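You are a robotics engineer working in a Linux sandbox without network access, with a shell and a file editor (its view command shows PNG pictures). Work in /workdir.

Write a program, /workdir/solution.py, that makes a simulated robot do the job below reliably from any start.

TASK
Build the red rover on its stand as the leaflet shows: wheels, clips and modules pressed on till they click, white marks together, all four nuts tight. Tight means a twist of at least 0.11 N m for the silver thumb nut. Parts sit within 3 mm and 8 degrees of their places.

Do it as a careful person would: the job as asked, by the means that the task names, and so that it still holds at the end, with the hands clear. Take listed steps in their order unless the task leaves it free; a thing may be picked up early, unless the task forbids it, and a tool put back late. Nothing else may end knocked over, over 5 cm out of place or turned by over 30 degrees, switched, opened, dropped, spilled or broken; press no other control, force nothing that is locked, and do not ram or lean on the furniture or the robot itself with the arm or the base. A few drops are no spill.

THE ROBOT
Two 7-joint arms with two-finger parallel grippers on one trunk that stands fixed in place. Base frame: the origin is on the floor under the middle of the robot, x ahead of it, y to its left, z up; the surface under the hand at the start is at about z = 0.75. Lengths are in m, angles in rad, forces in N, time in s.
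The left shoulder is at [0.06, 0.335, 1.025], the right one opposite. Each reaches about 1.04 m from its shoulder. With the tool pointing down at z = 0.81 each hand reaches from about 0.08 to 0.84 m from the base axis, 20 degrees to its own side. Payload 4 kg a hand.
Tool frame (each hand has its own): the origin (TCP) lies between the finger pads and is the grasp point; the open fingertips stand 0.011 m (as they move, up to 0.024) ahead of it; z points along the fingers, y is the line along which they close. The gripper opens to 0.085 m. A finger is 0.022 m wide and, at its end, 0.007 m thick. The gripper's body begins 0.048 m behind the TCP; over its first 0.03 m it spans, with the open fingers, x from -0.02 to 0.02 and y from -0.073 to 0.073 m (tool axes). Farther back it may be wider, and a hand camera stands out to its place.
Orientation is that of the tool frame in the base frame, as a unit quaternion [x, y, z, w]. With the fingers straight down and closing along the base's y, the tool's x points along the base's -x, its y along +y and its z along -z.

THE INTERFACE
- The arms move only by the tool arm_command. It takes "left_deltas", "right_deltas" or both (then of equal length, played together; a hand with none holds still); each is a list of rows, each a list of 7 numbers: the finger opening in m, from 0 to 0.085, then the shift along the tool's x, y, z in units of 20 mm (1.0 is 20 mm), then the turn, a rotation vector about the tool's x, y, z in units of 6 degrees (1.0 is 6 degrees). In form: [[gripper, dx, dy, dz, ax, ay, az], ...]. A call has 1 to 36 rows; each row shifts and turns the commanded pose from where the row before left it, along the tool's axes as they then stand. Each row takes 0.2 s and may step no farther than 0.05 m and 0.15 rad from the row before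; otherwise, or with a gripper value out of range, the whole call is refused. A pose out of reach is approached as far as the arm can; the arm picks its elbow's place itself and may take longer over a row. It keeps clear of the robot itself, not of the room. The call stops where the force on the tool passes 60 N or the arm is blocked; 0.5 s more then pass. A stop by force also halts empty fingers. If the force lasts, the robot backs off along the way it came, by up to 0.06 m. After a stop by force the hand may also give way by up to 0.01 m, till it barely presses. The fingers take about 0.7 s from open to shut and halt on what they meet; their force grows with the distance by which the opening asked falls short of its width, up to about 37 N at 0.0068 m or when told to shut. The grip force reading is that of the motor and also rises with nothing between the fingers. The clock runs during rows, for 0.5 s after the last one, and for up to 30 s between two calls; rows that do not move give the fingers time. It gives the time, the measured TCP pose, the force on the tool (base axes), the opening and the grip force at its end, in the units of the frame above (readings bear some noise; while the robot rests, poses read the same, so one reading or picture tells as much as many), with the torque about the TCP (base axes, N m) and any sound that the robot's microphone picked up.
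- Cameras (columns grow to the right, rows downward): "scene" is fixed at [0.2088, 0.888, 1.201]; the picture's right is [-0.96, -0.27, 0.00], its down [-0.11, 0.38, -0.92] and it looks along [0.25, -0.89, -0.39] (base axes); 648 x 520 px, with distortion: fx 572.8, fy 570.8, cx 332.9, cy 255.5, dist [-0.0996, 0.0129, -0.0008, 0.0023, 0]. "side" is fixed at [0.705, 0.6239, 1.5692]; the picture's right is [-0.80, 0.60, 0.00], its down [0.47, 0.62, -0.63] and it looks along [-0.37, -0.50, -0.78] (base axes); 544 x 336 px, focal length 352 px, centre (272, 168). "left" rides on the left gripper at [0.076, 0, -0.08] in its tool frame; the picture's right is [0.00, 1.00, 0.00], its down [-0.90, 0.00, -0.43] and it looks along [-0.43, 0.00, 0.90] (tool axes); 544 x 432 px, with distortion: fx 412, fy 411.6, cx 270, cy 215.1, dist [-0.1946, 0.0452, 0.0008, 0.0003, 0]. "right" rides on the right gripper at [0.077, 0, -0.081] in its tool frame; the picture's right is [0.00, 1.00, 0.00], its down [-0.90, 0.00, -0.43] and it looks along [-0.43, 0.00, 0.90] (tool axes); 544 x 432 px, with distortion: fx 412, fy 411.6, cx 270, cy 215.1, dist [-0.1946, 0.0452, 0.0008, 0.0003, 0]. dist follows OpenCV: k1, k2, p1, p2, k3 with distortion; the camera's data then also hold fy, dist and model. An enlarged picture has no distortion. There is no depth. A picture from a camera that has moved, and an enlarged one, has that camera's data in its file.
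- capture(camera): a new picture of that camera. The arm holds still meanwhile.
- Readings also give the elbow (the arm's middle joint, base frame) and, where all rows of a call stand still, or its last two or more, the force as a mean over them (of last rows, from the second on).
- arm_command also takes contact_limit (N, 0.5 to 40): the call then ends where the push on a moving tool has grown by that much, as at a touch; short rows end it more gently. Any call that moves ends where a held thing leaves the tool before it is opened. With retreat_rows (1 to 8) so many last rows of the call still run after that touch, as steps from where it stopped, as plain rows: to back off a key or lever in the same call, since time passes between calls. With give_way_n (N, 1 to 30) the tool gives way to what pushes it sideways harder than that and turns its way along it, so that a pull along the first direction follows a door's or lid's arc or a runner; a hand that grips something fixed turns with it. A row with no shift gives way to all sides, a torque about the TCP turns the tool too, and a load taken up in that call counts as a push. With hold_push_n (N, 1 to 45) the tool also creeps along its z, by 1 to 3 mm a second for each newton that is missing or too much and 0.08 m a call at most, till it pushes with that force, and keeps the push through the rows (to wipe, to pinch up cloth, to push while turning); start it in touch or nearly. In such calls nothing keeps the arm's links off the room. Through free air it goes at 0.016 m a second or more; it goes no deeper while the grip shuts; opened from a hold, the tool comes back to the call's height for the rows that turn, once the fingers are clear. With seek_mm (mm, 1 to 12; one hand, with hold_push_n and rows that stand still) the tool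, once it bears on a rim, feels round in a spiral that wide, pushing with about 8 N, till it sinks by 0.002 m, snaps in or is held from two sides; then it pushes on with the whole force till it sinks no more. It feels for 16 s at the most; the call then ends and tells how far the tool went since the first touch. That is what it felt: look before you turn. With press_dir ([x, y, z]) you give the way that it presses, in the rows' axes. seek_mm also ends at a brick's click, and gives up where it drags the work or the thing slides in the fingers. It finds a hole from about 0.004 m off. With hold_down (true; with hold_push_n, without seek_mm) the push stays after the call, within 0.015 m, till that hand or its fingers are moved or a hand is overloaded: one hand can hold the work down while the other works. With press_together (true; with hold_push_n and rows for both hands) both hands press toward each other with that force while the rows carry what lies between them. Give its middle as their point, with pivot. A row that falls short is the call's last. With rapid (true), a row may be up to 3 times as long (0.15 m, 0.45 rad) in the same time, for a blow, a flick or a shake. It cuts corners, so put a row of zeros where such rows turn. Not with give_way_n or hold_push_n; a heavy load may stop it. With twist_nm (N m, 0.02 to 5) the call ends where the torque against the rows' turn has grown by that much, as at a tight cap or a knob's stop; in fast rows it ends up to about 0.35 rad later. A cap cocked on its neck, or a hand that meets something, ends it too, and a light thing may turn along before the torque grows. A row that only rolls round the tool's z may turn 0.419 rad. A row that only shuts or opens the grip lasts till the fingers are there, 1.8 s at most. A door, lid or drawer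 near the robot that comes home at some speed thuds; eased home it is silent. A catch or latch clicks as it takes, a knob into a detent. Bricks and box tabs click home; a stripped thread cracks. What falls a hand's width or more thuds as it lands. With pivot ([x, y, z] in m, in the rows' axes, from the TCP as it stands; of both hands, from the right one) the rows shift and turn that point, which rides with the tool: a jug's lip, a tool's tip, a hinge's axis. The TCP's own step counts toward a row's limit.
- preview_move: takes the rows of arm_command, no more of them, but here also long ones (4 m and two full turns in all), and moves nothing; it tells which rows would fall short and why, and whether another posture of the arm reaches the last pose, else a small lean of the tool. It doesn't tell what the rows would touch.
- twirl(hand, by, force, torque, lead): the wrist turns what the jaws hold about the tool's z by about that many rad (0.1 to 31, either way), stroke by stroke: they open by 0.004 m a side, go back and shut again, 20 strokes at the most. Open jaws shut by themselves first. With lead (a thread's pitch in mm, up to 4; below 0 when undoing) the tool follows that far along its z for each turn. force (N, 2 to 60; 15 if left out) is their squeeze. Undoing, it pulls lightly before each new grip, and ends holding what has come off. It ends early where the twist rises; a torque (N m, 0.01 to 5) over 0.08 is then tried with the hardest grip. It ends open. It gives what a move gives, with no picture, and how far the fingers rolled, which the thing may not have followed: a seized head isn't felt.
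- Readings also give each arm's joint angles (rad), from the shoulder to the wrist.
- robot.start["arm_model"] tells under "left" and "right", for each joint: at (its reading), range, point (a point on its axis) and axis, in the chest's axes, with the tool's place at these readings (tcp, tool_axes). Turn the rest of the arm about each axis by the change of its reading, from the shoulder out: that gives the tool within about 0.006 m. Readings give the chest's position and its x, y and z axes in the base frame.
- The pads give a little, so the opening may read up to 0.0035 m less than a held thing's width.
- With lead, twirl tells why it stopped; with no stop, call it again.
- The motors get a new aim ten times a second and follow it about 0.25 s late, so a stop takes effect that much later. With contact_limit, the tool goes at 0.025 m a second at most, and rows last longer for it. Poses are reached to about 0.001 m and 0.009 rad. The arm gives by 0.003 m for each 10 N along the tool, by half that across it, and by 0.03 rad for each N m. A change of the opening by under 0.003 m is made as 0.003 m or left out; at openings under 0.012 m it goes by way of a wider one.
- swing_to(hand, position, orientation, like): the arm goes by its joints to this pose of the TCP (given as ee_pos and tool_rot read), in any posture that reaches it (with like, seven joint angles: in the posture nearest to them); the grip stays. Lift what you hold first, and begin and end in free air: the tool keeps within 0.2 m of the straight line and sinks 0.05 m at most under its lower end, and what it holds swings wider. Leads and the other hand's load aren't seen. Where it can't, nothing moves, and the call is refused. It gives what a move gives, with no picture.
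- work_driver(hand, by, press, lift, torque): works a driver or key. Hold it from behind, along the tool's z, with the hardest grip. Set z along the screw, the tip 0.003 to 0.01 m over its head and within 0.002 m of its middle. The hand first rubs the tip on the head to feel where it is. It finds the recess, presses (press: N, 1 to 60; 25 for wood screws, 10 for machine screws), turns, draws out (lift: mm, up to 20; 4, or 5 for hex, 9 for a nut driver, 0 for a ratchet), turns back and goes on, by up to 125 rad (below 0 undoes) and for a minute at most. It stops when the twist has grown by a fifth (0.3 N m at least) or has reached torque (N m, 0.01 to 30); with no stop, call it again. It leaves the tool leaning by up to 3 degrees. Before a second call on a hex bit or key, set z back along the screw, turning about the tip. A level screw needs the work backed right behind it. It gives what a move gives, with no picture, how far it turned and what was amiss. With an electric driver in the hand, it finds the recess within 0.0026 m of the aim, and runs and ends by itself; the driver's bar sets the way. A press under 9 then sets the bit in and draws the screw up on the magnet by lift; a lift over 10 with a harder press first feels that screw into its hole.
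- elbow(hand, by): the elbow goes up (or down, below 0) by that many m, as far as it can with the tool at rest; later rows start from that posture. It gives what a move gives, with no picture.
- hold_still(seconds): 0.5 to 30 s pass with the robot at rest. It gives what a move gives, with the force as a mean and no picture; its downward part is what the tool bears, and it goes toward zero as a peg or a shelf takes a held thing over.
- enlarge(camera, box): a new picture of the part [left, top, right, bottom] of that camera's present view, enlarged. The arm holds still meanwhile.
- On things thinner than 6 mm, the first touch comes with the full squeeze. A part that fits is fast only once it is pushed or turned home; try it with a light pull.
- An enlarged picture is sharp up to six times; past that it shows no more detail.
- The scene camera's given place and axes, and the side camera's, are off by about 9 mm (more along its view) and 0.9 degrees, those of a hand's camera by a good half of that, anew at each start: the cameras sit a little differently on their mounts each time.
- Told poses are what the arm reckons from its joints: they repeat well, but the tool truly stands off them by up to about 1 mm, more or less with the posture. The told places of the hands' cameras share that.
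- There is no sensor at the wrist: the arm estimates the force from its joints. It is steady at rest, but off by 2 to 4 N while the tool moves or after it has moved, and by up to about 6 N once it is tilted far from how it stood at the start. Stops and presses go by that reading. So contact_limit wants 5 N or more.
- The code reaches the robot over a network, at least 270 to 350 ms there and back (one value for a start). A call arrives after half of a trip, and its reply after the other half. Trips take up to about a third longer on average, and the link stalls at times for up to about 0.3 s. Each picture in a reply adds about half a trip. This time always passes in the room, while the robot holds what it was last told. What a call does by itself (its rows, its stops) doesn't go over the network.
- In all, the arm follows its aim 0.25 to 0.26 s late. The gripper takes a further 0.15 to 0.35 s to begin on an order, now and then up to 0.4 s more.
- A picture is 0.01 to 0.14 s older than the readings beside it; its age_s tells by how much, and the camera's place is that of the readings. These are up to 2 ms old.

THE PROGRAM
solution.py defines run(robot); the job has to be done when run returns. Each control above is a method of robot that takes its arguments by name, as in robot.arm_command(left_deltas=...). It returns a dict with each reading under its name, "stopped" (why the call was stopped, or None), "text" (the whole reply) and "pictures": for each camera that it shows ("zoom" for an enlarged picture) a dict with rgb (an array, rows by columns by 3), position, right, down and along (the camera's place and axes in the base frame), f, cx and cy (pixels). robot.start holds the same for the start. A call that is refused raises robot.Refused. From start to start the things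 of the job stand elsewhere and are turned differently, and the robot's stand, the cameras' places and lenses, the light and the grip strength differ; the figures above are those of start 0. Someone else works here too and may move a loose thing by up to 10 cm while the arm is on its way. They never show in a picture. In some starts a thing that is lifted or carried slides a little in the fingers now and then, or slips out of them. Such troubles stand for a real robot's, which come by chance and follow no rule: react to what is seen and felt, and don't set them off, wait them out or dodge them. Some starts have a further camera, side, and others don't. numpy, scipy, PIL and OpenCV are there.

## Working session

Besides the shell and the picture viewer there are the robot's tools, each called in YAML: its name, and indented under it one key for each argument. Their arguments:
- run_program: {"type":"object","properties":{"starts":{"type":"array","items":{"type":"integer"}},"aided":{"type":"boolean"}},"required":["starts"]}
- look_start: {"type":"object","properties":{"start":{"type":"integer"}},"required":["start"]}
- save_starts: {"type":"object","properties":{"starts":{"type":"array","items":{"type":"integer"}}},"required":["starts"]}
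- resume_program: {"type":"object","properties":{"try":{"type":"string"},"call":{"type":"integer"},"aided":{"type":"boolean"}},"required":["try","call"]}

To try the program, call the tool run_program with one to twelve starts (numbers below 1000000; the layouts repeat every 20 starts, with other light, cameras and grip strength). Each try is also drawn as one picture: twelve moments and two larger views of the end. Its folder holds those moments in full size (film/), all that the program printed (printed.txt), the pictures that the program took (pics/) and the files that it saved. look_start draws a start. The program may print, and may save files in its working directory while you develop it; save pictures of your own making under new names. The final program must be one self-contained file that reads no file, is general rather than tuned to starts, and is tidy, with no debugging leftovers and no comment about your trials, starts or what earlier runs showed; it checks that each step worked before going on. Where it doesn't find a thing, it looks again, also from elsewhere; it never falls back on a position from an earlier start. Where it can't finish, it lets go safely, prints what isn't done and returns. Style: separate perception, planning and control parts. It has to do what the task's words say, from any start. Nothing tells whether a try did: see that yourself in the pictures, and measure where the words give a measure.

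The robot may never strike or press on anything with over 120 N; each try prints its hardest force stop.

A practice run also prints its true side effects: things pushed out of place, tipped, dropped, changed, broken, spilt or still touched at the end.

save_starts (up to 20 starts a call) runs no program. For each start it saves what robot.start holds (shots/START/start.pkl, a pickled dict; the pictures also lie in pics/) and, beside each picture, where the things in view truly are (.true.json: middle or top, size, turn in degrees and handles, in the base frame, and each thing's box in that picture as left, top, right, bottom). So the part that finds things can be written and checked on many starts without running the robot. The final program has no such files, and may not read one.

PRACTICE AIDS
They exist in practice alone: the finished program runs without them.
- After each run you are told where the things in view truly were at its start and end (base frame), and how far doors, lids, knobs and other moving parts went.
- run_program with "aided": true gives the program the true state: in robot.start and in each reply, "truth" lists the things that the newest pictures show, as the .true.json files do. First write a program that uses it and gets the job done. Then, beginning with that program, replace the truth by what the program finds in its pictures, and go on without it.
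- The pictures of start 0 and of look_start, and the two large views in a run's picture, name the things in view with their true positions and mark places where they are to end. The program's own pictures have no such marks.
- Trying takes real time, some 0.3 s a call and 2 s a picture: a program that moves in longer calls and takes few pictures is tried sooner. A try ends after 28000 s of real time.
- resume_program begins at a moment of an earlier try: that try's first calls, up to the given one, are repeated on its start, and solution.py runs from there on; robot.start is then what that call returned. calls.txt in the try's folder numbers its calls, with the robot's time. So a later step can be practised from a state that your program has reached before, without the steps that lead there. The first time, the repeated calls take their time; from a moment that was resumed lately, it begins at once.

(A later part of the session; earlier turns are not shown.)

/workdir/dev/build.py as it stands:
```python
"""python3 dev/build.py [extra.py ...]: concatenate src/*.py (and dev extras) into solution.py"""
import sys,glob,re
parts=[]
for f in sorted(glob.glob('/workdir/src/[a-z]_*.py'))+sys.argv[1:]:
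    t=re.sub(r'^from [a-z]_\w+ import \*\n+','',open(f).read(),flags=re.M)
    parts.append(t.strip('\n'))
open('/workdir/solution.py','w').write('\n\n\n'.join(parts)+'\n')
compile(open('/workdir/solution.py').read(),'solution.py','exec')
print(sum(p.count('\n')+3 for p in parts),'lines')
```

```bash
cd /workdir; cat src/g_arm.py src/h_scout.py
```

```text
from f_grips import *


# ======================================================================================
# Control: one arm and its camera
# ======================================================================================

class Setback(Exception):
    """A step did not go as planned."""


class Refusal(Setback):
    """The robot would not take a command."""


class Slipped(Setback):
    """The part has left the fingers."""


@dataclass
class Load:
    """A part in the fingers, its pose in the tool frame and the width by which it is held."""
    part: Part
    T: np.ndarray
    width: float


class Arm:
    LONGEST_CALL = 36

    def __init__(self, robot, side):
        self.robot, self.side = robot, side
        self.outward = Y if side == "left" else -Y
        start = robot.start
        self.chain = Chain(start["arm_model"][side], pose(start["chest position"], np.transpose(start["chest axes"])))
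        self.correction, self.bias = np.eye(4), np.zeros(3)
        self.opening, self.load, self.parked = FULLY_OPEN, None, False
        self.clicked = self.popped = False
        self.note(start)

    def note(self, reply):
        """Take in the readings of a reply; returns why its call was stopped, or None."""
        self.reply = reply
        self.T = pose(self.reading("ee_pos") + self.bias, Rotation.from_quat(self.reading("tool_rot")).as_matrix())
        self.q, self.width = self.reading("joint angles"), float(self.reading("grip_width"))
        self.clicked |= bool(re.search(r"heard:.*(snap|click)", reply["text"]))
        self.popped |= bool(re.search(r"heard:.*pop", reply["text"]))
        if self.load and self.width < self.load.width - 6 * MM:
            raise Slipped(f"the {self.load.part.kind.name} has left the fingers")
        return reply["stopped"]

    def reading(self, name):
        return np.array(self.reply[f"{self.side}_{name}"])

    @property
    def span(self):
        """How far apart the fingers truly stand."""
        return self.load.width if self.load else min(self.width, FULLY_OPEN)

    def command(self, control, **arguments):
        try:
            return self.note(getattr(self.robot, control)(**arguments))
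        except self.robot.Refused as refusal:
            raise Refusal(f"{control} was refused for the {self.side} arm: {refusal}") from None

    def play(self, rows, **options):
        return self.command("arm_command", **{f"{self.side}_deltas": rows}, **options)

    def move(self, *goals, **options):
        """Go straight through these poses; returns why it was stopped, or None."""
        path = [T for A, B in zip([self.T, *goals], goals) for T in straight(A, B)]
        steps = [inv(A) @ B for A, B in zip([self.T, *path], path)]
        rows = [[self.opening, *(step[:3, 3] / 0.02).tolist(), *(rotvec(step) / (6 * DEG)).tolist()] for step in steps]
        for first in range(0, len(rows), self.LONGEST_CALL):
            if self.play(rows[first:first + self.LONGEST_CALL], **options):
                break
        return self.reply["stopped"]

    def rise(self, height):
        return self.move(shifted(self.T, height * Z))

    def stay(self, count=1, **options):
        return self.play([[self.opening, 0, 0, 0, 0, 0, 0]] * count, **options)

    def rest(self, seconds=0.5):
        self.command("hold_still", seconds=seconds)

    def relax(self):
        """Stop pushing: make the pose that the hand has the one that it aims at."""
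        self.swing(self.T, self.q, splits=0)

    def set_fingers(self, opening):
        if abs(opening - self.opening) > 1e-4:
            self.opening = float(opening)
            self.stay()

    def press(self, way, force, count, **options):
        """Push along a direction of the base frame with this force for so many rows."""
        return self.stay(count, hold_push_n=force, press_dir=(way @ self.T[:3, :3]).tolist(), **options)

    def aim(self, way):
        """How to press so that a firm push acts along `way`: an arm that bears down also shoves outward."""
        return unit(way + 0.2 * way[2] * unit((self.T[:3, 3] - self.chain.points[1]) * (1, 1, 0)))

    def twirl(self, **how):
        """Turn what is between the fingers; returns why that ended, or None, and how far they have rolled."""
        stopped = self.command("twirl", hand=self.side, **how)
        self.opening = min(self.width, FULLY_OPEN)
        rolled = re.search(r"fingers rolled: *(-?[\d.]+)", self.reply["text"])
        return stopped, float(rolled[1]) if rolled else 0.0

    def unload(self):
        """Take the held part to be lying where the hand has it; returns the part."""
        load, self.load = self.load, None
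        load.part.put(self.T @ load.T)
        return load.part

    def swing(self, goal, posture, splits=2):
        """Go by the joints, in halves where the whole way is refused."""
        try:
            return self.command("swing_to", hand=self.side, position=(goal[:3, 3] - self.bias).tolist(),
                                orientation=Rotation.from_matrix(goal[:3, :3]).as_quat().tolist(), like=posture.tolist())
        except Refusal:
            if not splits:
                raise
        halfway = (self.q + posture) / 2
        return (self.swing(shifted(self.chain.forward(halfway)[0][0], self.bias), halfway, splits - 1)
                or self.swing(goal, posture, splits - 1))

    def solids(self):
        return hand_solids(self.span, self.T)

    def way_to(self, goal, relief):
        load = apply(self.load.T, self.load.part.kind.solid.skin(5 * MM)) if self.load else None
        return route(self.chain, self.T, self.q, goal, relief, self.span, load)

    def travel(self, goal, relief, stops=None):
        """Go to a pose over the top of everything."""
        stops = stops or self.way_to(goal, relief)
        if not stops:
            raise Setback(f"the {self.side} arm has no free way")
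        self.parked = False
        stopped = ((not np.allclose(stops[0], self.T) and self.move(stops[0]))
                   or any(self.swing(stop, self.chain.solve(stop)[0][0]) for stop in stops[1:])
                   or (not np.allclose(stops[-1], goal) and self.move(goal)))
        if stopped:
            raise Setback(f"the {self.side} arm was stopped on its way: {self.reply['stopped']}")

    def capture(self):
        self.rest()
        picture = self.robot.capture(camera=self.side)["pictures"][self.side]
        self.T[:3, :3] = (View(picture).told @ inv(CAMERA_IN_TOOL))[:3, :3]
        return View(picture, apply(self.T, CAMERA_IN_TOOL[:3, 3]), self.correction, self.solids()[:1])
from g_arm import *


# ======================================================================================
# Control: looking round
# ======================================================================================

class Scout:
    """Moves the hands' cameras about and keeps the picture of the bench up to date."""

    CALIBRATION_VIEWS = {"right": ((0, 25), (-90, 25), (-180, 25), (-270, 65)),
                         "left": ((-90, 65), (0, 25), (-180, 25), (-270, 25))}
    SURVEY_VIEWS = [(-0.02, y, -180) for y in (0.1, 0.28, 0.44)] + [(0.11, y, 0) for y in (0.44, 0.28, 0.1)]
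    UNSEEN = Solid([box((-400, 400), (-900, 900), (-100, 90), BARE), box((190, 400), (-900, 900), (0, 220), BARE)])

    def __init__(self, robot):
        self.robot = robot
        self.arms = [Arm(robot, side) for side in ("right", "left")]
        self.bench = self.planner = None
        self.centre = red_spot([View(picture) for picture in robot.start["pictures"].values()])

    def relief(self, extra=()):
        if self.planner is None:
            return Relief([(self.UNSEEN, pose(self.centre))], self.centre[2])
        return self.planner.relief([*self.bench.things(), *extra])

    def park(self, arm, extra=()):
        if not arm.parked:
            yaw = -100 * DEG if arm.side == "left" else -170 * DEG
            arm.travel(pose([0.3, 0, 1.1] + 0.55 * arm.outward, upright_tool(yaw)), self.relief(extra))
            arm.parked = True

    def other(self, arm):
        return self.arms[arm is self.arms[0]]

    def make_way(self, arm):
        self.park(self.other(arm))

    def look_at(self, arm, point, distance, yaw, slant):
        """A picture of a point from about the wanted side; a list, as there may be no way to get one."""
        self.make_way(arm)
        arm.set_fingers(FULLY_OPEN)
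        relief = self.relief()
        for goal in viewpoints(arm.chain, point, distance, yaw * DEG, slant * DEG)[:40]:
            way = relief.hand_room(FULLY_OPEN, goal)[0] >= WIDE_BERTH and arm.way_to(goal, relief)
            if way:
                arm.travel(goal, relief, way)
                return [arm.capture()]
        return []

    def calibrate_on_chassis(self, arm):
        """Find the chassis and, by it, the true seat of the hand's camera; returns the pictures."""
        views, chassis = [], self.bench and self.bench.chassis
        for yaw, slant in self.CALIBRATION_VIEWS[arm.side]:
            views += self.look_at(arm, self.centre, 0.32, yaw, slant)
            if chassis is None and views:
                score, found = find_chassis(views[-1], self.centre)
                if score > BELIEVED:
                    chassis, self.centre = pose(found[:3, 3], rot(heading(found) * Z)), found[:3, 3]
        if chassis is None:
            raise Setback("the chassis was not found")
        pads = pad_view(views)
        mount = rough_mount(pads)
        for view in views:
            view.T = view.told @ mount
        chassis = fit_pose(CHASSIS, chassis, views, spread([0.02, 0.02, 0.01], [0.002, 0.002, 0.1]), 0.01)
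        chassis, arm.correction = calibrate(views, pads, chassis, mount)
        if joint_support(CHASSIS, chassis, views) < BELIEVED:
            raise Setback(f"the {arm.side} camera could not be calibrated")
        self.bench = self.bench or Bench(chassis)
        offset = self.bench.chassis[:3, 3] - chassis[:3, 3]
        arm.bias, arm.T = arm.bias + offset, shifted(arm.T, offset)
        for view in views:
            view.T = shifted(view.T, offset)
        return views

    def scan_side(self, arm):
        """Pictures of the half of the bench that lies on this arm's side."""
        return [view for ahead, aside, yaw in self.SURVEY_VIEWS for view in
                self.look_at(arm, self.centre + [ahead, 0, -0.025] + aside * arm.outward, 0.38, yaw, 20)]

    def survey(self):
        views = []
        for arm in self.arms:
            views += self.calibrate_on_chassis(arm) + self.scan_side(arm)
            if self.bench.leaflet is None:
                views += self.look_at(arm, self.centre + [0.22, -0.03, 0.08], 0.5, 0, 55)
                self.bench.leaflet = find_leaflet(views, self.bench)[1]
        self.planner = Planner(self.bench, [arm.chain for arm in self.arms])
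        for any_rest, kind in itertools.product((False, True), KIT):
            missing = [part for part in self.bench.parts if part.kind is kind and part.T is None]
            fits = find_parts(kind, len(missing), views, self.bench, self.centre, 1.0, any_rest) if missing else ()
            for part, (score, T) in zip(missing, fits):
                part.T = T if score > BELIEVED else None

    def look_round(self, point, distance, slant, yaws):
        """Pictures of a point from several sides, by the hand that is better placed for it."""
        arm = self.arms[int(point[1] > (0.15 if self.arms[1].parked else -0.15))]
        return [view for yaw in yaws for view in self.look_at(arm, point, distance, yaw, slant)]

    def find_in_seats(self, part, seats, views):
        """Where a lost part is, if it has stayed on one of these seats: (support, pose), or else None."""
        others = self.bench.things()
        fits = [seen_in_seat(seat, views, self.bench, others, raised) for seat in seats if seat.kind is part.kind
                for raised in np.arange(0, min(seat.depth, 0.023) + MM, 2.5 * MM)]
        score, T = best_of((score - self.bench.doubt(part.kind, T), T) for score, T in fits)
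        if score > 1.2 * BELIEVED and not any(overlaps(part.kind.solid, T, other.kind.solid, other.T)
                                              for other in self.bench.loose()):
            return max(score, FOUND), T

    def searches_round(self, point, radius, views):
        """Searches for a part near a point: lying as usual, lying anyhow, and fallen onto the rover."""
        searches = [dict(views=views, centre=point, radius=radius, any_rest=any_rest) for any_rest in (False, True)]
        top = self.bench.top()[1][:3, 3]
        if np.linalg.norm((point - top)[:2]) < radius + 0.06:
            searches.append(dict(views=views, centre=top, radius=0.11, any_rest=True,
                                 levels=top[2] + np.arange(0, 50, 7) * MM))
        return searches

    def track_down(self, kind, searches):
        """Look closely at what the searches turn up, till something clearly is such a part: (support, pose)."""
        fits = []
        leads = [fit for search in searches for fit in find_parts(kind, 2, bench=self.bench, **search) if fit[0] > HINT]
        for _, T in apart(leads, kind.solid, [], 4):
            views = self.look_round(apply(T, kind.solid.middle), 0.2 + kind.solid.radius, 25, (0, -90, -180))
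            fits.append(identify_at(kind, T, views or searches[0]["views"], self.bench))
            if fits[-1][0] > FOUND:
                break
            if fits[-1][0] < BELIEVED:
                self.bench.letdowns.append((kind, T))
        return best_of(fits)

    def find_again(self, part, seats):
        """Look for a part that is not where it was, first round that place, and for neighbours that have moved too."""
        bench, views, best, part.sought = self.bench, [], (BELIEVED, None), True
        if part.last_seen is not None:
            point = np.r_[part.last_seen[:2], bench.ground(part.last_seen)]
            views = self.look_round(point, 0.38, 18, (0, -90, -180))
            nearby = self.searches_round(point, 0.14, views)
            for other in bench.loose():
                if np.linalg.norm(other.middle - point) < 0.16 and has_gone(other, views, bench):
                    other.lose()
                    other.T = best_of([(FOUND, None), self.track_down(other.kind, nearby[:2])])[1]
            best = best_of([best, self.find_in_seats(part, seats, views) or self.track_down(part.kind, nearby)])
        if best[0] < FOUND:
            views += [view for arm in self.arms for view in self.scan_side(arm)]
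            best = best_of([best, self.track_down(part.kind, self.searches_round(self.centre, 1.0, views))])
        part.T = best[1]
```

```bash
cd /workdir; cat dev/lg.sh; cat dev/e1.py dev/e2.py; cat dev/t33.py; grep -n "===\|##\|FIT\|find\|close" runs/026_start108/log.txt | cut -c1-220 | sed -n 1,200p | tail -90
```

```text
#!/bin/bash
# lg.sh run [from_call [to_call]] : condensed log
awk -v a=${2:-0} -v b=${3:-99999} '/^[0-9]+ /{n=$1} n>=a && n<=b' /workdir/runs/$1*/log.txt | grep -v "swing [LR] t.*g[0-9]* *$\|op85 .*g0 *$\|captu\|^      err" | sed -E "s/'(hold_push_n|press_dir|contact_limit|seek_mm)'/\1/g; s/arm_c //; s/ +/ /g; s/press_dir: \[[^]]*\]//; s/it sank and bears again, or is held from two sides/SANK/; s/tool went since the first touch/went/" | cut -c1-${W:-230}
FAILS = 10
FAILS = 16
_wrap0 = _wrap
def _wrap():
    _wrap0()
    rng = np.random.default_rng(int(abs(SPY.start['left_ee_pos'][0]) * 1e4) + SEED); left = [3]
    def drop(arm, why):
        left[0] -= 1
        log('## DROP', arm.load.part.kind.name, why, apply(arm.T @ arm.load.T, arm.load.part.kind.solid.middle) / MM)
        arm.set_fingers(min(FULLY_OPEN, arm.load.width + 8 * MM)); arm.set_fingers(0); arm.rest()
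    def travel(self, goal, relief, stops=None, f=Arm.travel):
        if not (self.load and left[0] and rng.random() < 0.12): return f(self, goal, relief, stops)
        mode = rng.choice(['lift', 'mid', 'end', 'end'])
        way = self.way_to(goal, relief)
        if mode == 'lift' or not way: self.rise(rng.uniform(.02, .09))
        elif mode == 'mid':
            self.move(way[0]); q = self.q + rng.uniform(.3, .9) * (self.chain.solve(way[1])[0][0] - self.q)
            self.swing(shifted(self.chain.forward(q)[0][0], self.bias), q)
        else: f(self, goal, relief, way)
        self.parked = False
        drop(self, mode)
        return f(self, goal, relief)
    Arm.travel = travel
    def tighten(self):
        self.arm.unload(); self.arm.set_fingers(self.load.width + 8 * MM)
    Fitting.tighten = tighten
    def inspect(self, arm, part, seat, f=Builder.inspect):
        if seat.fixing != SCREWED: return f(self, arm, part, seat)
        part.T, part.seat = shifted(self.bench.place_of(seat), 4 * MM * Z), seat
    Builder.inspect = inspect
SEED = 1
from t15 import *
for run in sys.argv[1:]:
    b,chains,steps=state(*[int(a) if a.isdigit() and len(a)<5 else a for a in run.split(':')]);P=Planner(b,chains);out=[];t0=time.time()
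    for step in steps: fill(b,P,step,out,False)
    print(run,'%.0fs'%(time.time()-t0),' | '.join(out),flush=True)
364:   find wheel any near  | 0.69 [ 560.  -270.8  782.8] up[-1.   0.3  0. ] 3s
365:   find wheel any near ROVER | 0.71 [ 559.8 -271.   781.3] up[-0.9  0.3 -0. ] | 0.17 [ 570.6 -113.9  847.7] up[-1.   0.2  0.1] 27s
372:   close wheel 3 0.75 [ 559.9 -271.2  782.7] up [-1.   0.3  0. ] 28s
373:=== wheel STAGE R cost 5.6 w56 open[68.2 64.2] 15v>15v from [ 560.  -282.2  782.7] to [491.4  80.7 783. ] (10s)
391:=== wheel seat [-55.   66.   11.2] R cost 1.3 w56 open[68.2 64.2] 45^>45^ from [491.6  80.  783.3] to [ 564.4 -245.9  791.5] (1s)
427:   FIT wheel False missing 10.3 off [  0.6 -10.3   0.2]
441:   FIT wheel False missing 10.5 off [  0.3 -10.5   0.5]
455:   FIT wheel False missing 10.3 off [  1.2 -10.3   0.1]
469:   FIT wheel False missing 10.0 off [ -0.3 -10.    1.1]
483:   FIT wheel False missing 10.3 off [  0.2 -10.3   1.1]
497:   FIT wheel False missing 9.8 off [ 1.1 -9.8  1.7]
511:## Trying again: the wheel would not go in.
512:=== wheel seat [-55.   66.   11.2] R cost 1.3 w56 open[68.2 64.2] 45^>45^ from [491.3  80.  783.6] to [ 564.4 -245.9  791.5] (0s)
524:## DROP wheel mid [539.5 -29.4 882.6]
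528:## Trying again: the wheel has left the fingers.
537:   find wheel  near  0s
538:   find wheel any near  | 0.18 [542.8 -50.5 783. ] up[-1.   0.3 -0. ] 4s
539:   find wheel any near ROVER | 0.21 [542.3 -65.7 787.6] up[-0.1 -0.   1. ] | 0.17 [573.7 -62.6 823.4] up[0.1 0.2 1. ] 45s
546:   close wheel 3 0.12 [536.6 -61.9 802.7] up [-0.9  0.3  0. ] 28s
573:   find wheel    | 0.11 [ 564.3 -240.3  817.7] up[-0.2  0.4  0.9] | -1.00 [321.1 359.9 761. ] up[0. 0. 1.] 5s
574:   find wheel any   | 0.15 [557.  -65.7 782.9] up[-1.   0.3  0. ] | 0.08 [ 593.2 -251.9  811.5] up[-1.   0.3  0. ] 17s
575:   find wheel any near ROVER | 0.16 [547.9 -94.4 846.8] up[-0.9  0.3 -0.1] | 0.14 [ 554.8 -125.7  837.7] up[-0.9  0.4  0.1] 40s
576:## Trying again: no way was found to fit the wheel.
584:   find wheel  near  1s
585:   find wheel any near  | 0.15 [553.  -60.8 783. ] up[-1.   0.3 -0. ] 5s
586:   find wheel any near ROVER | 0.20 [557.6 -64.2 782.4] up[-0.1  0.1 -1. ] | 0.13 [567.7 -63.6 805. ] up[ 0.  0. -1.] 42s
613:   find wheel    | -0.99 [321.1 359.9 761. ] up[-0. -0.  1.] 1s
614:   find wheel any   | 0.16 [558.1 -61.2 782.9] up[-1.   0.3 -0. ] | -0.99 [308.5 354.8 778. ] up[-1.   0.3 -0. ] 5s
615:   find wheel any near ROVER | 0.17 [560.7 -64.9 779.1] up[-0.  -0.6 -0.8] | 0.16 [566.1 -67.7 811.1] up[ 0.1 -0.6 -0.8] 89s
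616:## Trying again: no way was found to fit the wheel.
624:   find wheel  near  1s
625:   find wheel any near  | 0.12 [546.2 -66.7 782.9] up[-1.   0.3 -0. ] 7s
626:   find wheel any near ROVER | 0.19 [559.2 -62.7 787.9] up[0.1 0.1 1. ] | 0.13 [553.8 -95.1 845.1] up[-1.   0.3  0.1] 69s
653:   find wheel    | -1.05 [298.3 404.3 761. ] up[ 0. -0.  1.] 1s
654:   find wheel any   | 0.15 [557.1 -59.9 782.9] up[-1.   0.3 -0. ] | -1.01 [308.7 358.2 778. ] up[-1.   0.3 -0. ] 3s
655:   find wheel any near ROVER | 0.17 [566.  -67.6 811. ] up[ 0.1 -0.6 -0.8] | 0.15 [561.2 -64.5 780.5] up[-0.  -0.6 -0.8] 54s
656:## Trying again: no way was found to fit the wheel.
664:   find wheel  near  0s
665:   find wheel any near  | 0.25 [551.8 -59.6 766. ] up[ 0.  0. -1.] 5s
666:   find wheel any near ROVER | 0.16 [541.9 -65.6 787.7] up[ 0.1 -0.  -1. ] | 0.14 [554.8 -95.3 847. ] up[-0.9  0.3 -0.1] 34s
673:   close wheel 3 0.19 [551.5 -60.6 766. ] up [ 0. -0.  1.] 23s
700:   find wheel    | 0.11 [ 563.7 -240.8  817.9] up[-0.2  0.4  0.9] | -1.00 [320.7 356.7 761. ] up[ 0. -0.  1.] 6s
701:   find wheel any   | 0.15 [556.4 -63.9 783. ] up[-1.   0.3  0. ] | 0.10 [ 593.5 -258.6  806.4] up[-0.9  0.3  0.1] 13s
702:   find wheel any near ROVER | 0.17 [558.  -67.4 781.5] up[-0.1 -0.8 -0.6] | 0.13 [ 551.9 -127.   846.5] up[-0.9  0.4  0. ] 34s
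703:## Trying again: no way was found to fit the wheel.
711:   find wheel  near  0s
712:   find wheel any near  | 0.14 [552.3 -60.9 782.9] up[-1.   0.3 -0. ] 2s
713:   find wheel any near ROVER | 0.17 [559.5 -64.3 785.5] up[ 0.1 -0.1  1. ] | 0.12 [ 524.2 -118.9  831.3] up[-1.   0.1  0.2] 34s
740:   find wheel    | -1.02 [321.8 389.6 761. ] up[0. 0. 1.] 1s
741:   find wheel any   | 0.16 [555.8 -61.4 782.9] up[-1.   0.3 -0. ] | -0.03 [338.1 402.3 778. ] up[-1.   0.3  0. ] 4s
742:   find wheel any near ROVER | 0.16 [559.6 -67.  782.6] up[-0.2 -0.8 -0.6] | 0.13 [ 554.4 -122.8  836.5] up[-0.9  0.3  0.4] 49s
743:## Trying again: no way was found to fit the wheel.
751:   find wheel  near  1s
752:   find wheel any near  | 0.21 [551.9 -59.4 766. ] up[-0.  0.  1.] 5s
753:   find wheel any near ROVER | 0.21 [556.7 -62.8 781.2] up[-0.   0.1 -1. ] | 0.17 [542.8 -94.6 842.9] up[-1.   0.2  0.1] 37s
760:   close wheel 3 0.16 [551.5 -60.7 766. ] up [-0. -0.  1.] 24s
787:   find wheel    1s
788:   find wheel any   | 0.15 [557.  -65.5 782.9] up[-1.   0.3  0. ] | -1.00 [316.6 357.2 778. ] up[-1.   0.3  0. ] 3s
789:   find wheel any near ROVER | 0.15 [566.3 -67.7 810.8] up[ 0.1 -0.6 -0.8] | 0.15 [560.8 -64.8 778.8] up[ 0.1 -0.6 -0.8] 40s
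790:## Trying again: no way was found to fit the wheel.
798:   find wheel  near  0s
799:   find wheel any near  | 0.14 [552.5 -60.8 782.9] up[-1.   0.3 -0. ] 1s
800:   find wheel any near ROVER | 0.19 [557.2 -63.9 782.3] up[-0.   0.1 -1. ] | 0.19 [542.9 -94.7 842.6] up[-1.   0.2  0.1] 25s
827:   find wheel    1s
828:   find wheel any   | 0.15 [557.1 -65.4 782.9] up[-1.   0.3  0. ] | -1.00 [310.7 375.9 778. ] up[-1.   0.3  0. ] 3s
829:   find wheel any near ROVER | 0.16 [560.8 -64.9 779.9] up[-0.  -0.6 -0.8] | 0.16 [566.  -67.7 810.9] up[ 0.1 -0.6 -0.8] 32s
830:## Trying again: no way was found to fit the wheel.
838:   find wheel  near  0s
839:   find wheel any near  | 0.15 [552.8 -60.3 782.9] up[-1.   0.3  0. ] 2s
840:   find wheel any near ROVER | 0.19 [559.2 -62.6 788.2] up[0.1 0.1 1. ] | 0.18 [542.6 -95.2 842. ] up[-1.   0.2  0. ] 21s
867:   find wheel    | 0.11 [ 568.7 -239.4  829.5] up[0.5 0.3 0.8] | -1.03 [322.1 394.1 761. ] up[0. 0. 1.] 7s
868:   find wheel any   | 0.15 [557.  -65.7 782.9] up[-1.   0.3  0. ] | 0.07 [ 599.4 -254.9  802.6] up[-1.   0.2 -0.1] 14s
869:   find wheel any near ROVER | 0.16 [566.2 -67.6 810.7] up[ 0.1 -0.6 -0.8] | 0.13 [ 554.7 -125.5  838.3] up[-0.9  0.4 -0. ] 37s
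870:## Trying again: no way was found to fit the wheel.
878:   find wheel  near  1s
879:   find wheel any near  | 0.15 [553.  -61.3 782.9] up[-1.   0.3 -0. ] 2s
880:   find wheel any near ROVER | 0.18 [545.2 -63.3 781.6] up[ 0.   0.1 -1. ] | 0.14 [568.1 -63.2 805.8] up[ 0.   0.1 -1. ] 22s
907:   find wheel    1s
908:   find wheel any   | 0.16 [558.8 -61.2 782.9] up[-1.   0.3 -0. ] | -1.00 [316.9 356.7 778. ] up[-1.   0.3  0. ] 3s
909:   find wheel any near ROVER | 0.16 [566.1 -67.5 811.6] up[ 0.1 -0.6 -0.8] | 0.14 [ 552.4 -125.2  842.4] up[-1.   0.2  0. ] 28s
910:## Trying again: no way was found to fit the wheel.
918:   find wheel  near  0s
919:   find wheel any near  | 0.13 [547.  -65.2 799.6] up[-0.7  0.5  0.4] 3s
920:   find wheel any near ROVER | 0.18 [558.5 -63.  785.9] up[0.  0.1 1. ] | 0.12 [ 524.7 -119.6  829.2] up[-1.   0.2  0.2] 21s
947:   find wheel    | -0.99 [321.6 359.5 761. ] up[0. 0. 1.] 1s
948:   find wheel any   | 0.14 [556.8 -65.5 782.9] up[-1.   0.3 -0. ] | -0.99 [308.4 353.5 778. ] up[-1.   0.3 -0. ] 3s
949:   find wheel any near ROVER | 0.16 [547.  -44.6 783. ] up[-0.9  0.3  0. ] | 0.15 [549.3 -99.9 845.6] up[-0.9  0.3  0. ] 27s
950:## Trying again: no way was found to fit the wheel.
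951:## Giving up: the wheel could not be fitted.
953:## Not fitted: wheel, line sensor, battery, spacer, spacer, spacer, spacer, deck, nut, nut, nut, nut, beacon, sonar, controller.
```

```bash
cd /workdir; cat src/e_kinematics.py; cat dev/dv.py
```

```text
from d_search import *


# ======================================================================================
# Planning: reach and routes
# ======================================================================================

DOWN = np.diag([-1.0, 1.0, -1.0])
ROW_SHIFT, ROW_TURN = 0.04, 0.13
WIDE_BERTH = 12


def upright_tool(yaw, tilt=0.0):
    """Fingers down, leaning by `tilt` the way that the hand's camera looks, which is `yaw`."""
    return rot(yaw * Z) @ rot(-tilt * Y) @ DOWN


def backed_off(T, distance):
    return shifted(T, -distance * T[:3, 2])


def straight(A, B, shift=ROW_SHIFT, angle=ROW_TURN):
    """Poses from A (left out) to B."""
    twist = twist_between(A, B)
    count = max(1, math.ceil(np.linalg.norm(twist[:3]) / shift), math.ceil(np.linalg.norm(twist[3:]) / angle))
    return [nudged(A, twist * (i + 1) / count) for i in range(count)]


class Chain:
    """The kinematics of one arm, worked for many postures at once."""

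    EASY = np.array([0, 0.5, 0, 1.4, 0, 1.2, 0])
    SWIVEL, ROLL = 2, 6

    def __init__(self, model, chest):
        self.at, self.limits = np.array(model["at"]), np.array(model["range"])
        self.limits[3, 0], self.limits[5, 0] = 0.25, 0.1
        self.points = apply(chest, model["point"])
        self.side = np.sign(self.points[0, 1])
        self.axes = np.array([unit(chest[:3, :3] @ axis) for axis in model["axis"]])
        self.skews = np.array([np.cross(np.eye(3), axis) for axis in self.axes])
        u, _, vt = np.linalg.svd(np.transpose(model["tool_axes"]))
        self.tool = chest @ pose(model["tcp"], u @ vt)

    def forward(self, q):
        """Tool poses, and a point and the axis of each joint."""
        angles = (np.atleast_2d(q) - self.at)[..., None, None]
        turns = np.eye(3) + np.sin(angles) * self.skews + (1 - np.cos(angles)) * (self.skews @ self.skews)
        R, t = np.eye(3), np.zeros(3)
        points, axes = np.empty((2, len(angles), 7, 3))
        for j in range(7):
            points[:, j], axes[:, j] = R @ self.points[j] + t, R @ self.axes[j]
            R = R @ turns[:, j]
            t = points[:, j] - R @ self.points[j]
        T = np.tile(np.eye(4), (len(angles), 1, 1))
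        T[:, :3, :3], T[:, :3, 3] = R @ self.tool[:3, :3], R @ self.tool[:3, 3] + t
        return T, points, axes

    def solve(self, goals):
        """Elbow-up postures for these tool poses, and their strain (inf where out of reach)."""
        goals = np.reshape(goals, (-1, 4, 4))
        q = np.tile(self.EASY, (len(goals), 1))
        for _ in range(22):
            T, points, axes = self.forward(q)
            error = np.c_[goals[:, :3, 3] - T[:, :3, 3], 0.3 * cross(T[:, :3, 2], goals[:, :3, 2])]
            swings = axes - (axes * T[:, None, :3, 2]).sum(2, keepdims=True) * T[:, None, :3, 2]
            J = np.concatenate([cross(axes, T[:, None, :3, 3] - points), 0.3 * swings], 2)
            J[:, [self.SWIVEL, self.ROLL]] = 0
            step = np.linalg.solve(J @ J.transpose(0, 2, 1) + 2e-4 * np.eye(7), J @ error[..., None])[..., 0]
            q = np.clip(q + step / np.maximum(1, np.abs(step).max(1) / 0.45)[:, None], *self.limits.T)
        T, points, axes = self.forward(q)
        q[:, self.ROLL] = np.arctan2((cross(T[:, :3, 0], goals[:, :3, 0]) * axes[:, self.ROLL]).sum(1),
                                     (T[:, :3, 0] * goals[:, :3, 0]).sum(1))
        room = np.minimum(q - self.limits[:, 0], self.limits[:, 1] - q)
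        ahead, across = points[:, 5, 0], -self.side * points[:, 5, 1]
        strain = (ramp(room, 0.55, 0.1) ** 2).sum(1) + ramp(ahead, 0.22, 0.14) + ramp(across, 0.1, 0.36)
        usable = (np.linalg.norm(error, axis=1) < 0.002) & (room.min(1) > 0.1) & (ahead > 0.14) & (across < 0.36)
        return q, np.where(usable, strain, np.inf)

    def sweep(self, q_from, q_to):
        """Tool poses on the way by the joints from one posture to another."""
        change = q_to - q_from
        count = 2 + int(np.abs(change) @ [35, 35, 20, 28, 14, 18, 7])
        return self.forward(q_from + np.linspace(0, 1, count)[:, None] * change)[0]


@functools.lru_cache(200)
def stamp(solid, pose_bytes):
    """The first cell that a placed solid covers on a millimetre grid, and its heights from there on."""
    T = np.frombuffer(pose_bytes).reshape(4, 4)
    cells = apply(T, solid.vertices)[:, :2] / MM
    low, high = np.floor(cells.min(0)).astype(int), np.ceil(cells.max(0)).astype(int)
    return low, solid.tops(T, *(np.arange(a, b + 1) * MM for a, b in zip(low, high)))


class Relief:
    """The height of things on a millimetre grid, widened by each of several margins.

    What clears the relief at some pose also clears it all the way straight up from there.
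    """

    MARGINS = np.array([0, 1, 2, 4, 7, WIDE_BERTH])
    KERNELS = [cv2.getStructuringElement(shape, (3, 3)) for shape in (cv2.MORPH_CROSS, cv2.MORPH_RECT)]

    def __init__(self, things, floor=-1.0):
        stamps = [stamp(solid, np.ascontiguousarray(T).tobytes()) for solid, T in things]
        border = self.MARGINS[-1] + 1
        self.corner = np.min([low for low, _ in stamps], 0) - border
        self.size = np.max([low + tops.shape for low, tops in stamps], 0) + border - self.corner
        heights = np.full(self.size, floor, np.float32)
        for low, tops in stamps:
            i, j = low - self.corner
            patch = heights[i:i + tops.shape[0], j:j + tops.shape[1]]
            np.maximum(patch, tops, out=patch)
        self.layers = [heights]
        for margin in range(1, border):
            heights = cv2.dilate(heights, self.KERNELS[margin % 2]) + np.float32(MM)
            if margin in self.MARGINS:
                self.layers.append(heights)

    def room(self, cloud, poses):
        """For each pose of a cloud of points, the widest margin that it keeps (mm); -1 if it keeps none."""
        poses, cloud = np.float32(poses).reshape(-1, 4, 4), np.float32(cloud.T)
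        rooms = np.full(len(poses), self.MARGINS[-1])
        for first in range(0, len(poses), 64):
            world = poses[first:first + 64, :3, :3] @ cloud + poses[first:first + 64, :3, 3:]
            i, j = (np.clip(world[:, k] * 1000 + np.float32(0.5 - self.corner[k]), 0, self.size[k] - 1).astype(np.int32)
                    for k in (0, 1))
            cells, z = (i * int(self.size[1]) + j).ravel(), world[:, 2].ravel()
            close = np.flatnonzero(z <= self.layers[-1].ravel()[cells])
            for layer, kept in zip(self.layers[::-1], [*self.MARGINS[-2::-1], -1]):
                close = close[z[close] <= layer.ravel()[cells[close]]]
                rooms[first + close // cloud.shape[1]] = kept
        return rooms

    def body_room(self, tools):
        """The same for the hand's body, which is given a wider berth."""
        rooms = self.room(BODY_CLOUD, tools)
        return np.where(rooms < self.MARGINS[-1], rooms - 3, rooms)

    def hand_room(self, opening, tools):
        rooms = self.room(finger_cloud(round(opening / MM)), tools)
        left = rooms >= 0
        rooms[left] = np.minimum(rooms[left], self.body_room(np.reshape(tools, (-1, 4, 4))[left]))
        return rooms


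@functools.cache
def finger_cloud(opening_mm):
    solid = fingers(opening_mm)
    fine = solid.skin(2.5 * MM)
    return np.vstack([solid.skin(6 * MM), fine[fine[:, 2] > solid.high[2] - 8 * MM]])


BODY_CLOUD = np.vstack([PALM.skin(10 * MM), WRIST.skin(22 * MM)])


def route(chain, A, q_from, B, relief, opening, load):
    """Poses, the first over A and the last over B, between which the arm can swing clear of everything."""
    lowest, q_here = min(A[2, 3], B[2, 3]), chain.solve(A)[0][0]
    options = itertools.product((0, 0.015, 0.03, 0.05, 0.075, 0.1, 0.14, 0.19, 0.25),
                                ((1, True), (2, True), (2, False), (4, True), (4, False)))
    for rise, (legs, direct) in sorted(options, key=lambda option: option[0] + 0.035 * option[1][0]):
        ends = np.array([shifted(T, max(0, lowest + rise - T[2, 3]) * Z) for T in (A, B)])
        (q_first, q_last), strain = chain.solve(ends)
        q_first = q_from + wrap(q_first - q_here)
        stops = chain.forward(np.linspace(q_first, q_last, legs + 1))[0]
        axes = slice(0 if direct else 2, 3)
        stops[:, axes, 3] = np.linspace(*ends[:, axes, 3], legs + 1)
        stops[[0, -1]] = ends
        postures, strain = chain.solve(stops)
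        postures[0] = q_first
        if not np.isfinite(strain[int(np.allclose(ends[0], A)):]).all():
            continue
        sweeps = [chain.sweep(a, b) for a, b in zip(postures, postures[1:])]
        if all(swept[:, 2, 3].min() > swept[[0, -1], 2, 3].min() - 0.07
               and relief.hand_room(opening, swept).min() >= WIDE_BERTH
               and (load is None or relief.room(load, swept).min() >= WIDE_BERTH) for swept in sweeps):
            return list(stops)
    return None


def viewpoints(chain, target, distance, yaw, slant):
    """Reachable tool poses whose camera faces the target, those nearest to the wanted view first."""
    askew = math.acos(CAMERA_IN_TOOL[2, 2])
    poses, costs = [], []
    for swing, lean in itertools.product(np.arange(-180, 180, 15) * DEG, np.array([0, -12, 12, 24, 36]) * DEG):
        R = upright_tool(yaw + swing, slant + lean - askew)
        poses.append(pose(target - R @ (CAMERA_IN_TOOL[:3, 3] + distance * CAMERA_IN_TOOL[:3, 2]), R))
        costs.append(abs(swing) + 2 * abs(lean))
    costs = costs + chain.solve(poses)[1]
    return [poses[i] for i in np.argsort(costs) if np.isfinite(costs[i])]
import sys,pickle,time,glob,json;sys.path[:0]=['/workdir']
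import importlib
from solution import *
from PIL import Image,ImageDraw
np.set_printoptions(precision=3,suppress=True,linewidth=200)
def overlay(view,items,box=None,k=3,col=[(255,0,255),(0,255,255),(255,255,0),(0,255,0)],label=None):
    """items: (solid,T); box in px"""
    im=Image.fromarray(view.rgb)
    if box is None: box=(0,0,*view.size)
    box=[int(b) for b in box]
    im=im.crop(box);im=im.resize((int(im.width*k),int(im.height*k)),Image.BICUBIC);d=ImageDraw.Draw(im)
    for i,(s,T) in enumerate(items):
        o=outline_of(s,T,view,most=600)
        for p in (view.project(apply(T,o.points))-box[:2]+.5)*k: d.ellipse([p[0]-.8,p[1]-.8,p[0]+.8,p[1]+.8],fill=col[i%len(col)])
    if label: d.text((3,3),label,fill=(255,0,255))
    return im
def around(view,solid,T,pad=.012):
    c=apply(T,solid.middle);p=view.project(c);r=(solid.radius+pad)*view.scale(c);return (p[0]-r,p[1]-r,p[0]+r,p[1]+r)
def tile(ims,cols,out='/workdir/view/a.png',size=None):
    if size: ims=[i.resize((size,int(size*i.height/i.width)),Image.LANCZOS) for i in ims]
    w=max(i.width for i in ims);h=max(i.height for i in ims);M=Image.new('RGB',(w*min(cols,len(ims)),h*((len(ims)+cols-1)//cols)))
    for k,i in enumerate(ims): M.paste(i,((k%cols)*w,(k//cols)*h))
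    M.save(out)
def load(n):
    """views in the right arm's frame, chassis pose"""
    d=pickle.load(open('/workdir/dev/data.pkl','rb'))[n];D=pickle.load(open(d['file'],'rb'));C=d['cal']['right'][0];vs=[]
    for e in D['log']:
        T,c=d['cal'][e['hand']];b=C[:3,3]-T[:3,3]
        v=mkview(e,c,b);v.tag=e['tag'];v.hand=e['hand'];vs.append(v)
    return vs,C
def truth(n): return json.load(open(f'/workdir/shots/{n%20}/pics/000_scene.true.json'))['things']
def ortho(vs,C,level,xr=(-260,260),yr=(-600,600),res=.8):
    xs,ys=np.arange(*xr,res)*MM,np.arange(*yr,res)*MM
    g=apply(C,np.stack([*np.meshgrid(xs,ys,indexing='ij'),np.full((len(xs),len(ys)),level)],-1));st=[]
    for v in vs:
        p=v.project(g).astype(np.float32);im=cv2.remap(v.rgb,p[...,0],p[...,1],cv2.INTER_LINEAR).astype(np.float32)
        ok=v.inside(p)&~((p[...,1]>270)&(np.abs(p[...,0]-272)>110));im[~ok]=np.nan;st.append(im)
    return np.array(st)
def mkview(e,c=None,b=0):
    R=(View(e['pic']).told@inv(CAMERA_IN_TOOL))[:3,:3];T=pose(e['T'][:3,3]+b,R)
    return View(e['pic'],apply(T,CAMERA_IN_TOOL[:3,3]),c,[(fingers(85),T)])
def state(run,n=None):
    """bench, chains, steps from a dev run's saved state"""
    A=pickle.load(open(glob.glob(f'/workdir/runs/{run}*/states.pkl')[0],'rb'));S=A[max(A) if n is None else n]
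    steps=leaflet_steps();seats=[s for st in steps for s in st];b=Bench(S['chassis']);b.tray,b.leaflet=S['tray'],S['leaflet']
    for p,d in zip(b.parts,S['parts']): p.__dict__.update(d,kind=p.kind,seat=None if d['seat'] is None else seats[d['seat']])
    st=S['start'];chains=[Chain(st['arm_model'][s],pose(st['chest position'],np.transpose(st['chest axes']))) for s in('right','left')]
    return b,chains,steps
KINDS={k.name:k for k in KIT}
def fits(run,lo=0,hi=1e9):
    out=[];rgb={};f=open(glob.glob(f'/workdir/runs/{run}*/fits.pkl')[0],'rb');raw=[]
    try:
        while 1:
            e=pickle.load(f);raw+=e if isinstance(e,list) else [e]
    except EOFError: pass
    for tag,n,d,items in raw:
        if not lo<=n<=hi: continue
        if d['rgb'] is None: d['rgb']=rgb[n]
        elif d['rgb'].ndim<3: d['rgb']=rgb[n]=cv2.imdecode(d['rgb'],1)
        v=View.__new__(View);v.__dict__.update(d);v.blockers=[(fingers(o),T) for o,T in d['blockers']]
        out.append((tag,n,v,[(KINDS[k],T) for k,T in items]))
    return out
def survey(run):
    """survey views (corrected), and the first saved state"""
    d=glob.glob(f'/workdir/runs/{run}*')[0];A=pickle.load(open(d+'/states.pkl','rb'));S=A[min(A)]
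    side={int(l.split()[0]):l.split()[2] for l in open(d+'/log.txt') if ' captu ' in l}
    views=[];count={'R':0,'L':0}
    for tag,n,v,_ in fits(run,0,min(A)):
        if tag!='pic': continue
        a=S['arms']['RL'.index(side[n])];count[side[n]]+=1
        if count[side[n]]<=4: v.T=shifted(v.told@a['correction'],a['bias'])
        views.append(v)
    b,ch,steps=state(run,min(A));return views,b,ch
```

```bash
cd /workdir; export OMP_NUM_THREADS=1; cat dev/fv.py; sed -n 335,430p runs/026_start108/log.txt | grep -v "swing [LR] t.*g[0-9]* *$\|op85 .*g0 *$\|^      err" | cut -c1-200
```

```text
"""python3 fv.py run n1 n2 ... : overlays of the fits at these calls (raw | fitted)"""
from dv import *
F=fits(sys.argv[1]);ims=[];pad=float(os.environ.get('PAD',.015)) if (os:=__import__('os')) else 0
for n in map(int,sys.argv[2:]):
    E=[f for f in F if f[1]==n];f=next((f for f in E if f[3]),E[0]);v=f[2]
    if f[3]:
        k,T=f[3][-1];b=around(v,k.solid,T,pad);s=420/(b[2]-b[0])
        ims+=[overlay(v,[],b,s,label=f'{n} {f[0]}'),overlay(v,[(k.solid,T)],b,s)]
    else: ims.append(overlay(v,[],(56,0,488,432),420/432,label=f'{n}'))
tile(ims,int(os.environ.get('COLS',4)))
301 captu R pic54   
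   sight wheel 0.69 [ 1.1  0.3  0.3  0.  -0.5 37.5]
302 arm_c R x1 op68 d[0. 0. 0.] t760 p[ 416.3 -335.2  857.2] F[ 1.6 -0.3 -0.5] w68.4 g0   
303 arm_c R x1 op68 d[12.7 -1.5 21.2] t762 p[ 417.4 -334.9  831.9] F[ 1.6 -0.5  0.1] w68.4 g0   
304 arm_c R x2 op68 d[25.  -0.2 42.7] t764 p[ 417.7 -334.8  782.7] F[ 1.9 -1.5 -0.2] w68.4 g0 {'contact_limit': 8.0}  
305 arm_c R x1 op0 d[0. 0. 0.] t766 p[ 418.2 -335.   783.2] F[ 1.9 -1.5 -0.3] w55.4 g37   
306 arm_c R x2 op0 d[-37.3  -0.  -65.1] t768 p[ 417.8 -334.4  858.4] F[ 1.3  0.2 -2. ] w55.4 g37   
307 swing_to right REFUSED it found no way there; nothing moved
310 arm_c R x1 op0 d[-27.6  -0.5  15.8] t780 p[ 564.8 -288.4  826.3] F[-0.1 -0.2 -1.1] w55.4 g37   
## DROP wheel end [ 564.8 -271.3  821.1]
311 arm_c R x1 op64 d[0. 0. 0.] t781 p[ 563.9 -287.5  826.5] F[-1.2 -0.9 -1.6] w64.4 g0   
312 arm_c R x1 op0 d[0. 0. 0.] t783 p[ 565.  -287.7  832. ] F[ 0.6 -1.9  8.9] w0.0 g28   
314 arm_c R x2 op0 d[ 34.9   0.4 -19.5] t786 p[ 563.7 -287.6  866.1] F[ 0.9 -0.5 -1.3] w0.0 g27  stopped in row 2: the held thing left the tool 
## Trying again: the wheel has left the fingers.
318 captu R pic55   
321 captu R pic56   
324 captu R pic57   
   inspect wheel 0.11 [ 0.   0.9 -0.2  4.3 -0.1  2. ]
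   find wheel  near  | 0.07 [ 580.9 -246.9  824.7] up[0.7 0.5 0.5] 10s
   find wheel any near  | 0.69 [ 560.  -270.8  782.8] up[-1.   0.3  0. ] 3s
   find wheel any near ROVER | 0.71 [ 559.8 -271.   781.3] up[-0.9  0.3 -0. ] | 0.17 [ 570.6 -113.9  847.7] up[-1.   0.2  0.1] 27s
327 captu R pic58   
330 captu R pic59   
333 captu R pic60   
   close wheel 3 0.75 [ 559.9 -271.2  782.7] up [-1.   0.3  0. ] 28s
=== wheel STAGE R cost 5.6 w56 open[68.2 64.2] 15v>15v from [ 560.  -282.2  782.7] to [491.4  80.7 783. ] (10s)
336 captu R pic61   
   sight wheel 0.75 [-0.1  0.3  0.4 -0.8 -0.   4.4]
337 arm_c R x1 op68 d[0. 0. 0.] t885 p[ 559.8 -270.9  872. ] F[-0.1  0.1  0.7] w68.4 g0   
338 arm_c R x1 op68 d[ 6.   0.1 23.5] t886 p[ 560.1 -271.7  848. ] F[-0.2  0.8  1.3] w68.4 g0   
339 arm_c R x2 op68 d[13.7 -0.4 48.3] t888 p[ 559.7 -270.6  797.6] F[ 0.2  1.6 -0.1] w68.4 g0 {'contact_limit': 8.0}  
340 arm_c R x1 op0 d[0. 0. 0.] t891 p[ 559.7 -270.6  797.7] F[ 0.   1.6 -0.1] w55.4 g38   
341 arm_c R x3 op0 d[-25.4   0.  -96.7] t892 p[ 559.5 -270.5  898.5] F[-0.2  0.2 -1.8] w55.4 g38   
343 arm_c R x2 op0 d[14.2 -0.2 53.8] t903 p[494.7  70.2 842. ] F[ 0.7 -1.6  0.7] w55.4 g37   
345 captu R pic62   
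   held wheel 0.71 tool axes [-0.2  0.1 -0.2 -0.9 -0.4  3.4]
346 arm_c R x2 op0 d[12.   0.6 43.6] t908 p[494.   68.8 797.7] F[0.2 0.6 3.7] w55.4 g38 {'contact_limit': 8.0}  
347 arm_c R x1 op64 d[0. 0. 0.] t910 p[494.1  68.9 796.7] F[0.9 0.2 0.3] w64.4 g0   
348 arm_c R x2 op64 d[-19.2  -0.6 -72.5] t911 p[494.7  69.4 872.7] F[ 1.6  0.2 -1. ] w64.4 g0   
=== wheel seat [-55.   66.   11.2] R cost 1.3 w56 open[68.2 64.2] 45^>45^ from [491.6  80.  783.3] to [ 564.4 -245.9  791.5] (1s)
352 captu R pic63   
   sight wheel 0.68 [-1.   0.4 -0.1 -0.1 -0.  -3.6]
353 arm_c R x1 op68 d[0. 0. 0.] t928 p[496.1  58.7 869.4] F[ 1.9 -0.9 -2.3] w68.4 g0   
354 arm_c R x1 op68 d[-17.6  -0.5  18.3] t930 p[495.7  58.9 843.7] F[ 0.3 -0.9 -0.6] w68.4 g0   
355 arm_c R x2 op68 d[-35.   -0.4  35.3] t932 p[495.5  59.5 794. ] F[-0.2 -1.2  0.1] w68.4 g0 {'contact_limit': 8.0}  
356 arm_c R x1 op0 d[0. 0. 0.] t934 p[495.5  59.4 794.1] F[ 0.5 -2.1  0. ] w55.4 g37   
357 arm_c R x3 op0 d[ 70.8  -0.3 -70.7] t936 p[495.4  59.  894.2] F[-0.2 -1.3 -2.8] w55.4 g38   
359 arm_c R x2 op0 d[-43.5  -0.5  43.5] t940 p[ 564.3 -282.2  833. ] F[ 0.8 -1.  -0.8] w55.4 g37   
360 arm_c L x1 op0 d[0. 0. 0.] t942 p[ 300.8  550.5 1100.1] F[-1.6  1.4 -0.5] w0.0 g29   
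   holder z [ 0.  -2.6 -9.7] x [-10.   0.   0.] gap 62
362 arm_c L x2 op0 d[ 0.1 15.9 57.9] t954 p[ 561.8 -173.3  819.3] F[-1.2  1.2  1.9] w0.0 g28   
363 arm_c L x1 op0 d[-0.2  4.8 18.1] t955 p[ 562.7 -173.   805.2] F[-3.7  2.8  8.7] w0.0 g28 {'contact_limit': 10.0}  
364 arm_c L x8 op0 d[0. 0. 0.] t958 p[ 562.7 -173.3  804.9] F[-12.4  19.6  40. ] w0.0 g29 {'hold_push_n': 40.0, 'press_dir': [0.14, 0.06, 0.99], 'hold_down': 1.0}  
366 captu R pic64   
   held wheel 0.67 tool axes [ -1.   -0.   -0.8   1.  -30.   -0.8]
   seat [ 0.3 -0.   0.1  0.1  0.5 -1.5]
367 arm_c R x2 op0 d[-22.2   1.5  22.6] t964 p[ 565.8 -280.4  801.7] F[-1.  -0.2 -0.7] w55.4 g38   
369 captu R pic65   
   held wheel 0.64 tool axes [-0.1 -0.  -0.1  1.1 -6.2 -1. ]
   seat [ 0.3 -0.3  0.   0.1  0.9 -2.2]
370 arm_c R x1 op0 d[ 0.4 -0.6 -0.3] t967 p[ 564.8 -280.2  802.3] F[-0.2 -0.4 -1. ] w55.4 g38   
371 arm_c R x1 op0 d[ 9.8 -0.  10.4] t969 p[ 565.2 -277.   801.9] F[-0.3 -1.3 -0.4] w55.4 g38 {'contact_limit': 10.0} stopped in row 1: TOUCH 
372 arm_c R x3 op0 d[0. 0. 0.] t970 p[ 565.3 -276.8  802.1] F[ -1.2 -10.4   0.4] w55.4 g38 {'hold_push_n': 12.0, 'press_dir': [0.68, -0.01, 0.73]}  
374 arm_c R x1 op0 d[ 7.8 -0.2  8.1] t973 p[ 565.3 -277.2  802.2] F[ 0.  -1.  -0.2] w55.4 g37 {'contact_limit': 10.0} stopped in row 1: TOUCH 
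375 arm_c R x3 op0 d[0. 0. 0.] t974 p[ 565.6 -277.1  802.2] F[ -1.6 -10.7   1.1] w55.4 g38 {'hold_push_n': 12.0, 'press_dir': [0.69, -0.02, 0.72]}  
   FIT wheel False missing 10.3 off [  0.6 -10.3   0.2]
377 arm_c R x1 op0 d[-2.6  0.1 -2.6] t976 p[ 565.3 -280.5  802. ] F[-0.7  0.1 -0.4] w55.4 g37   
379 captu R pic66   
   held wheel 0.64 tool axes [ 0.  -0.  -0.   0.4  1.7 -0.3]
```

```bash
cd /workdir/dev; export OMP_NUM_THREADS=1; python3 build.py; PAD=.012 COLS=6 python3 fv.py 026_start108 301 327 330 333 336 345 352 366 369
```

```text
2601 lines
```

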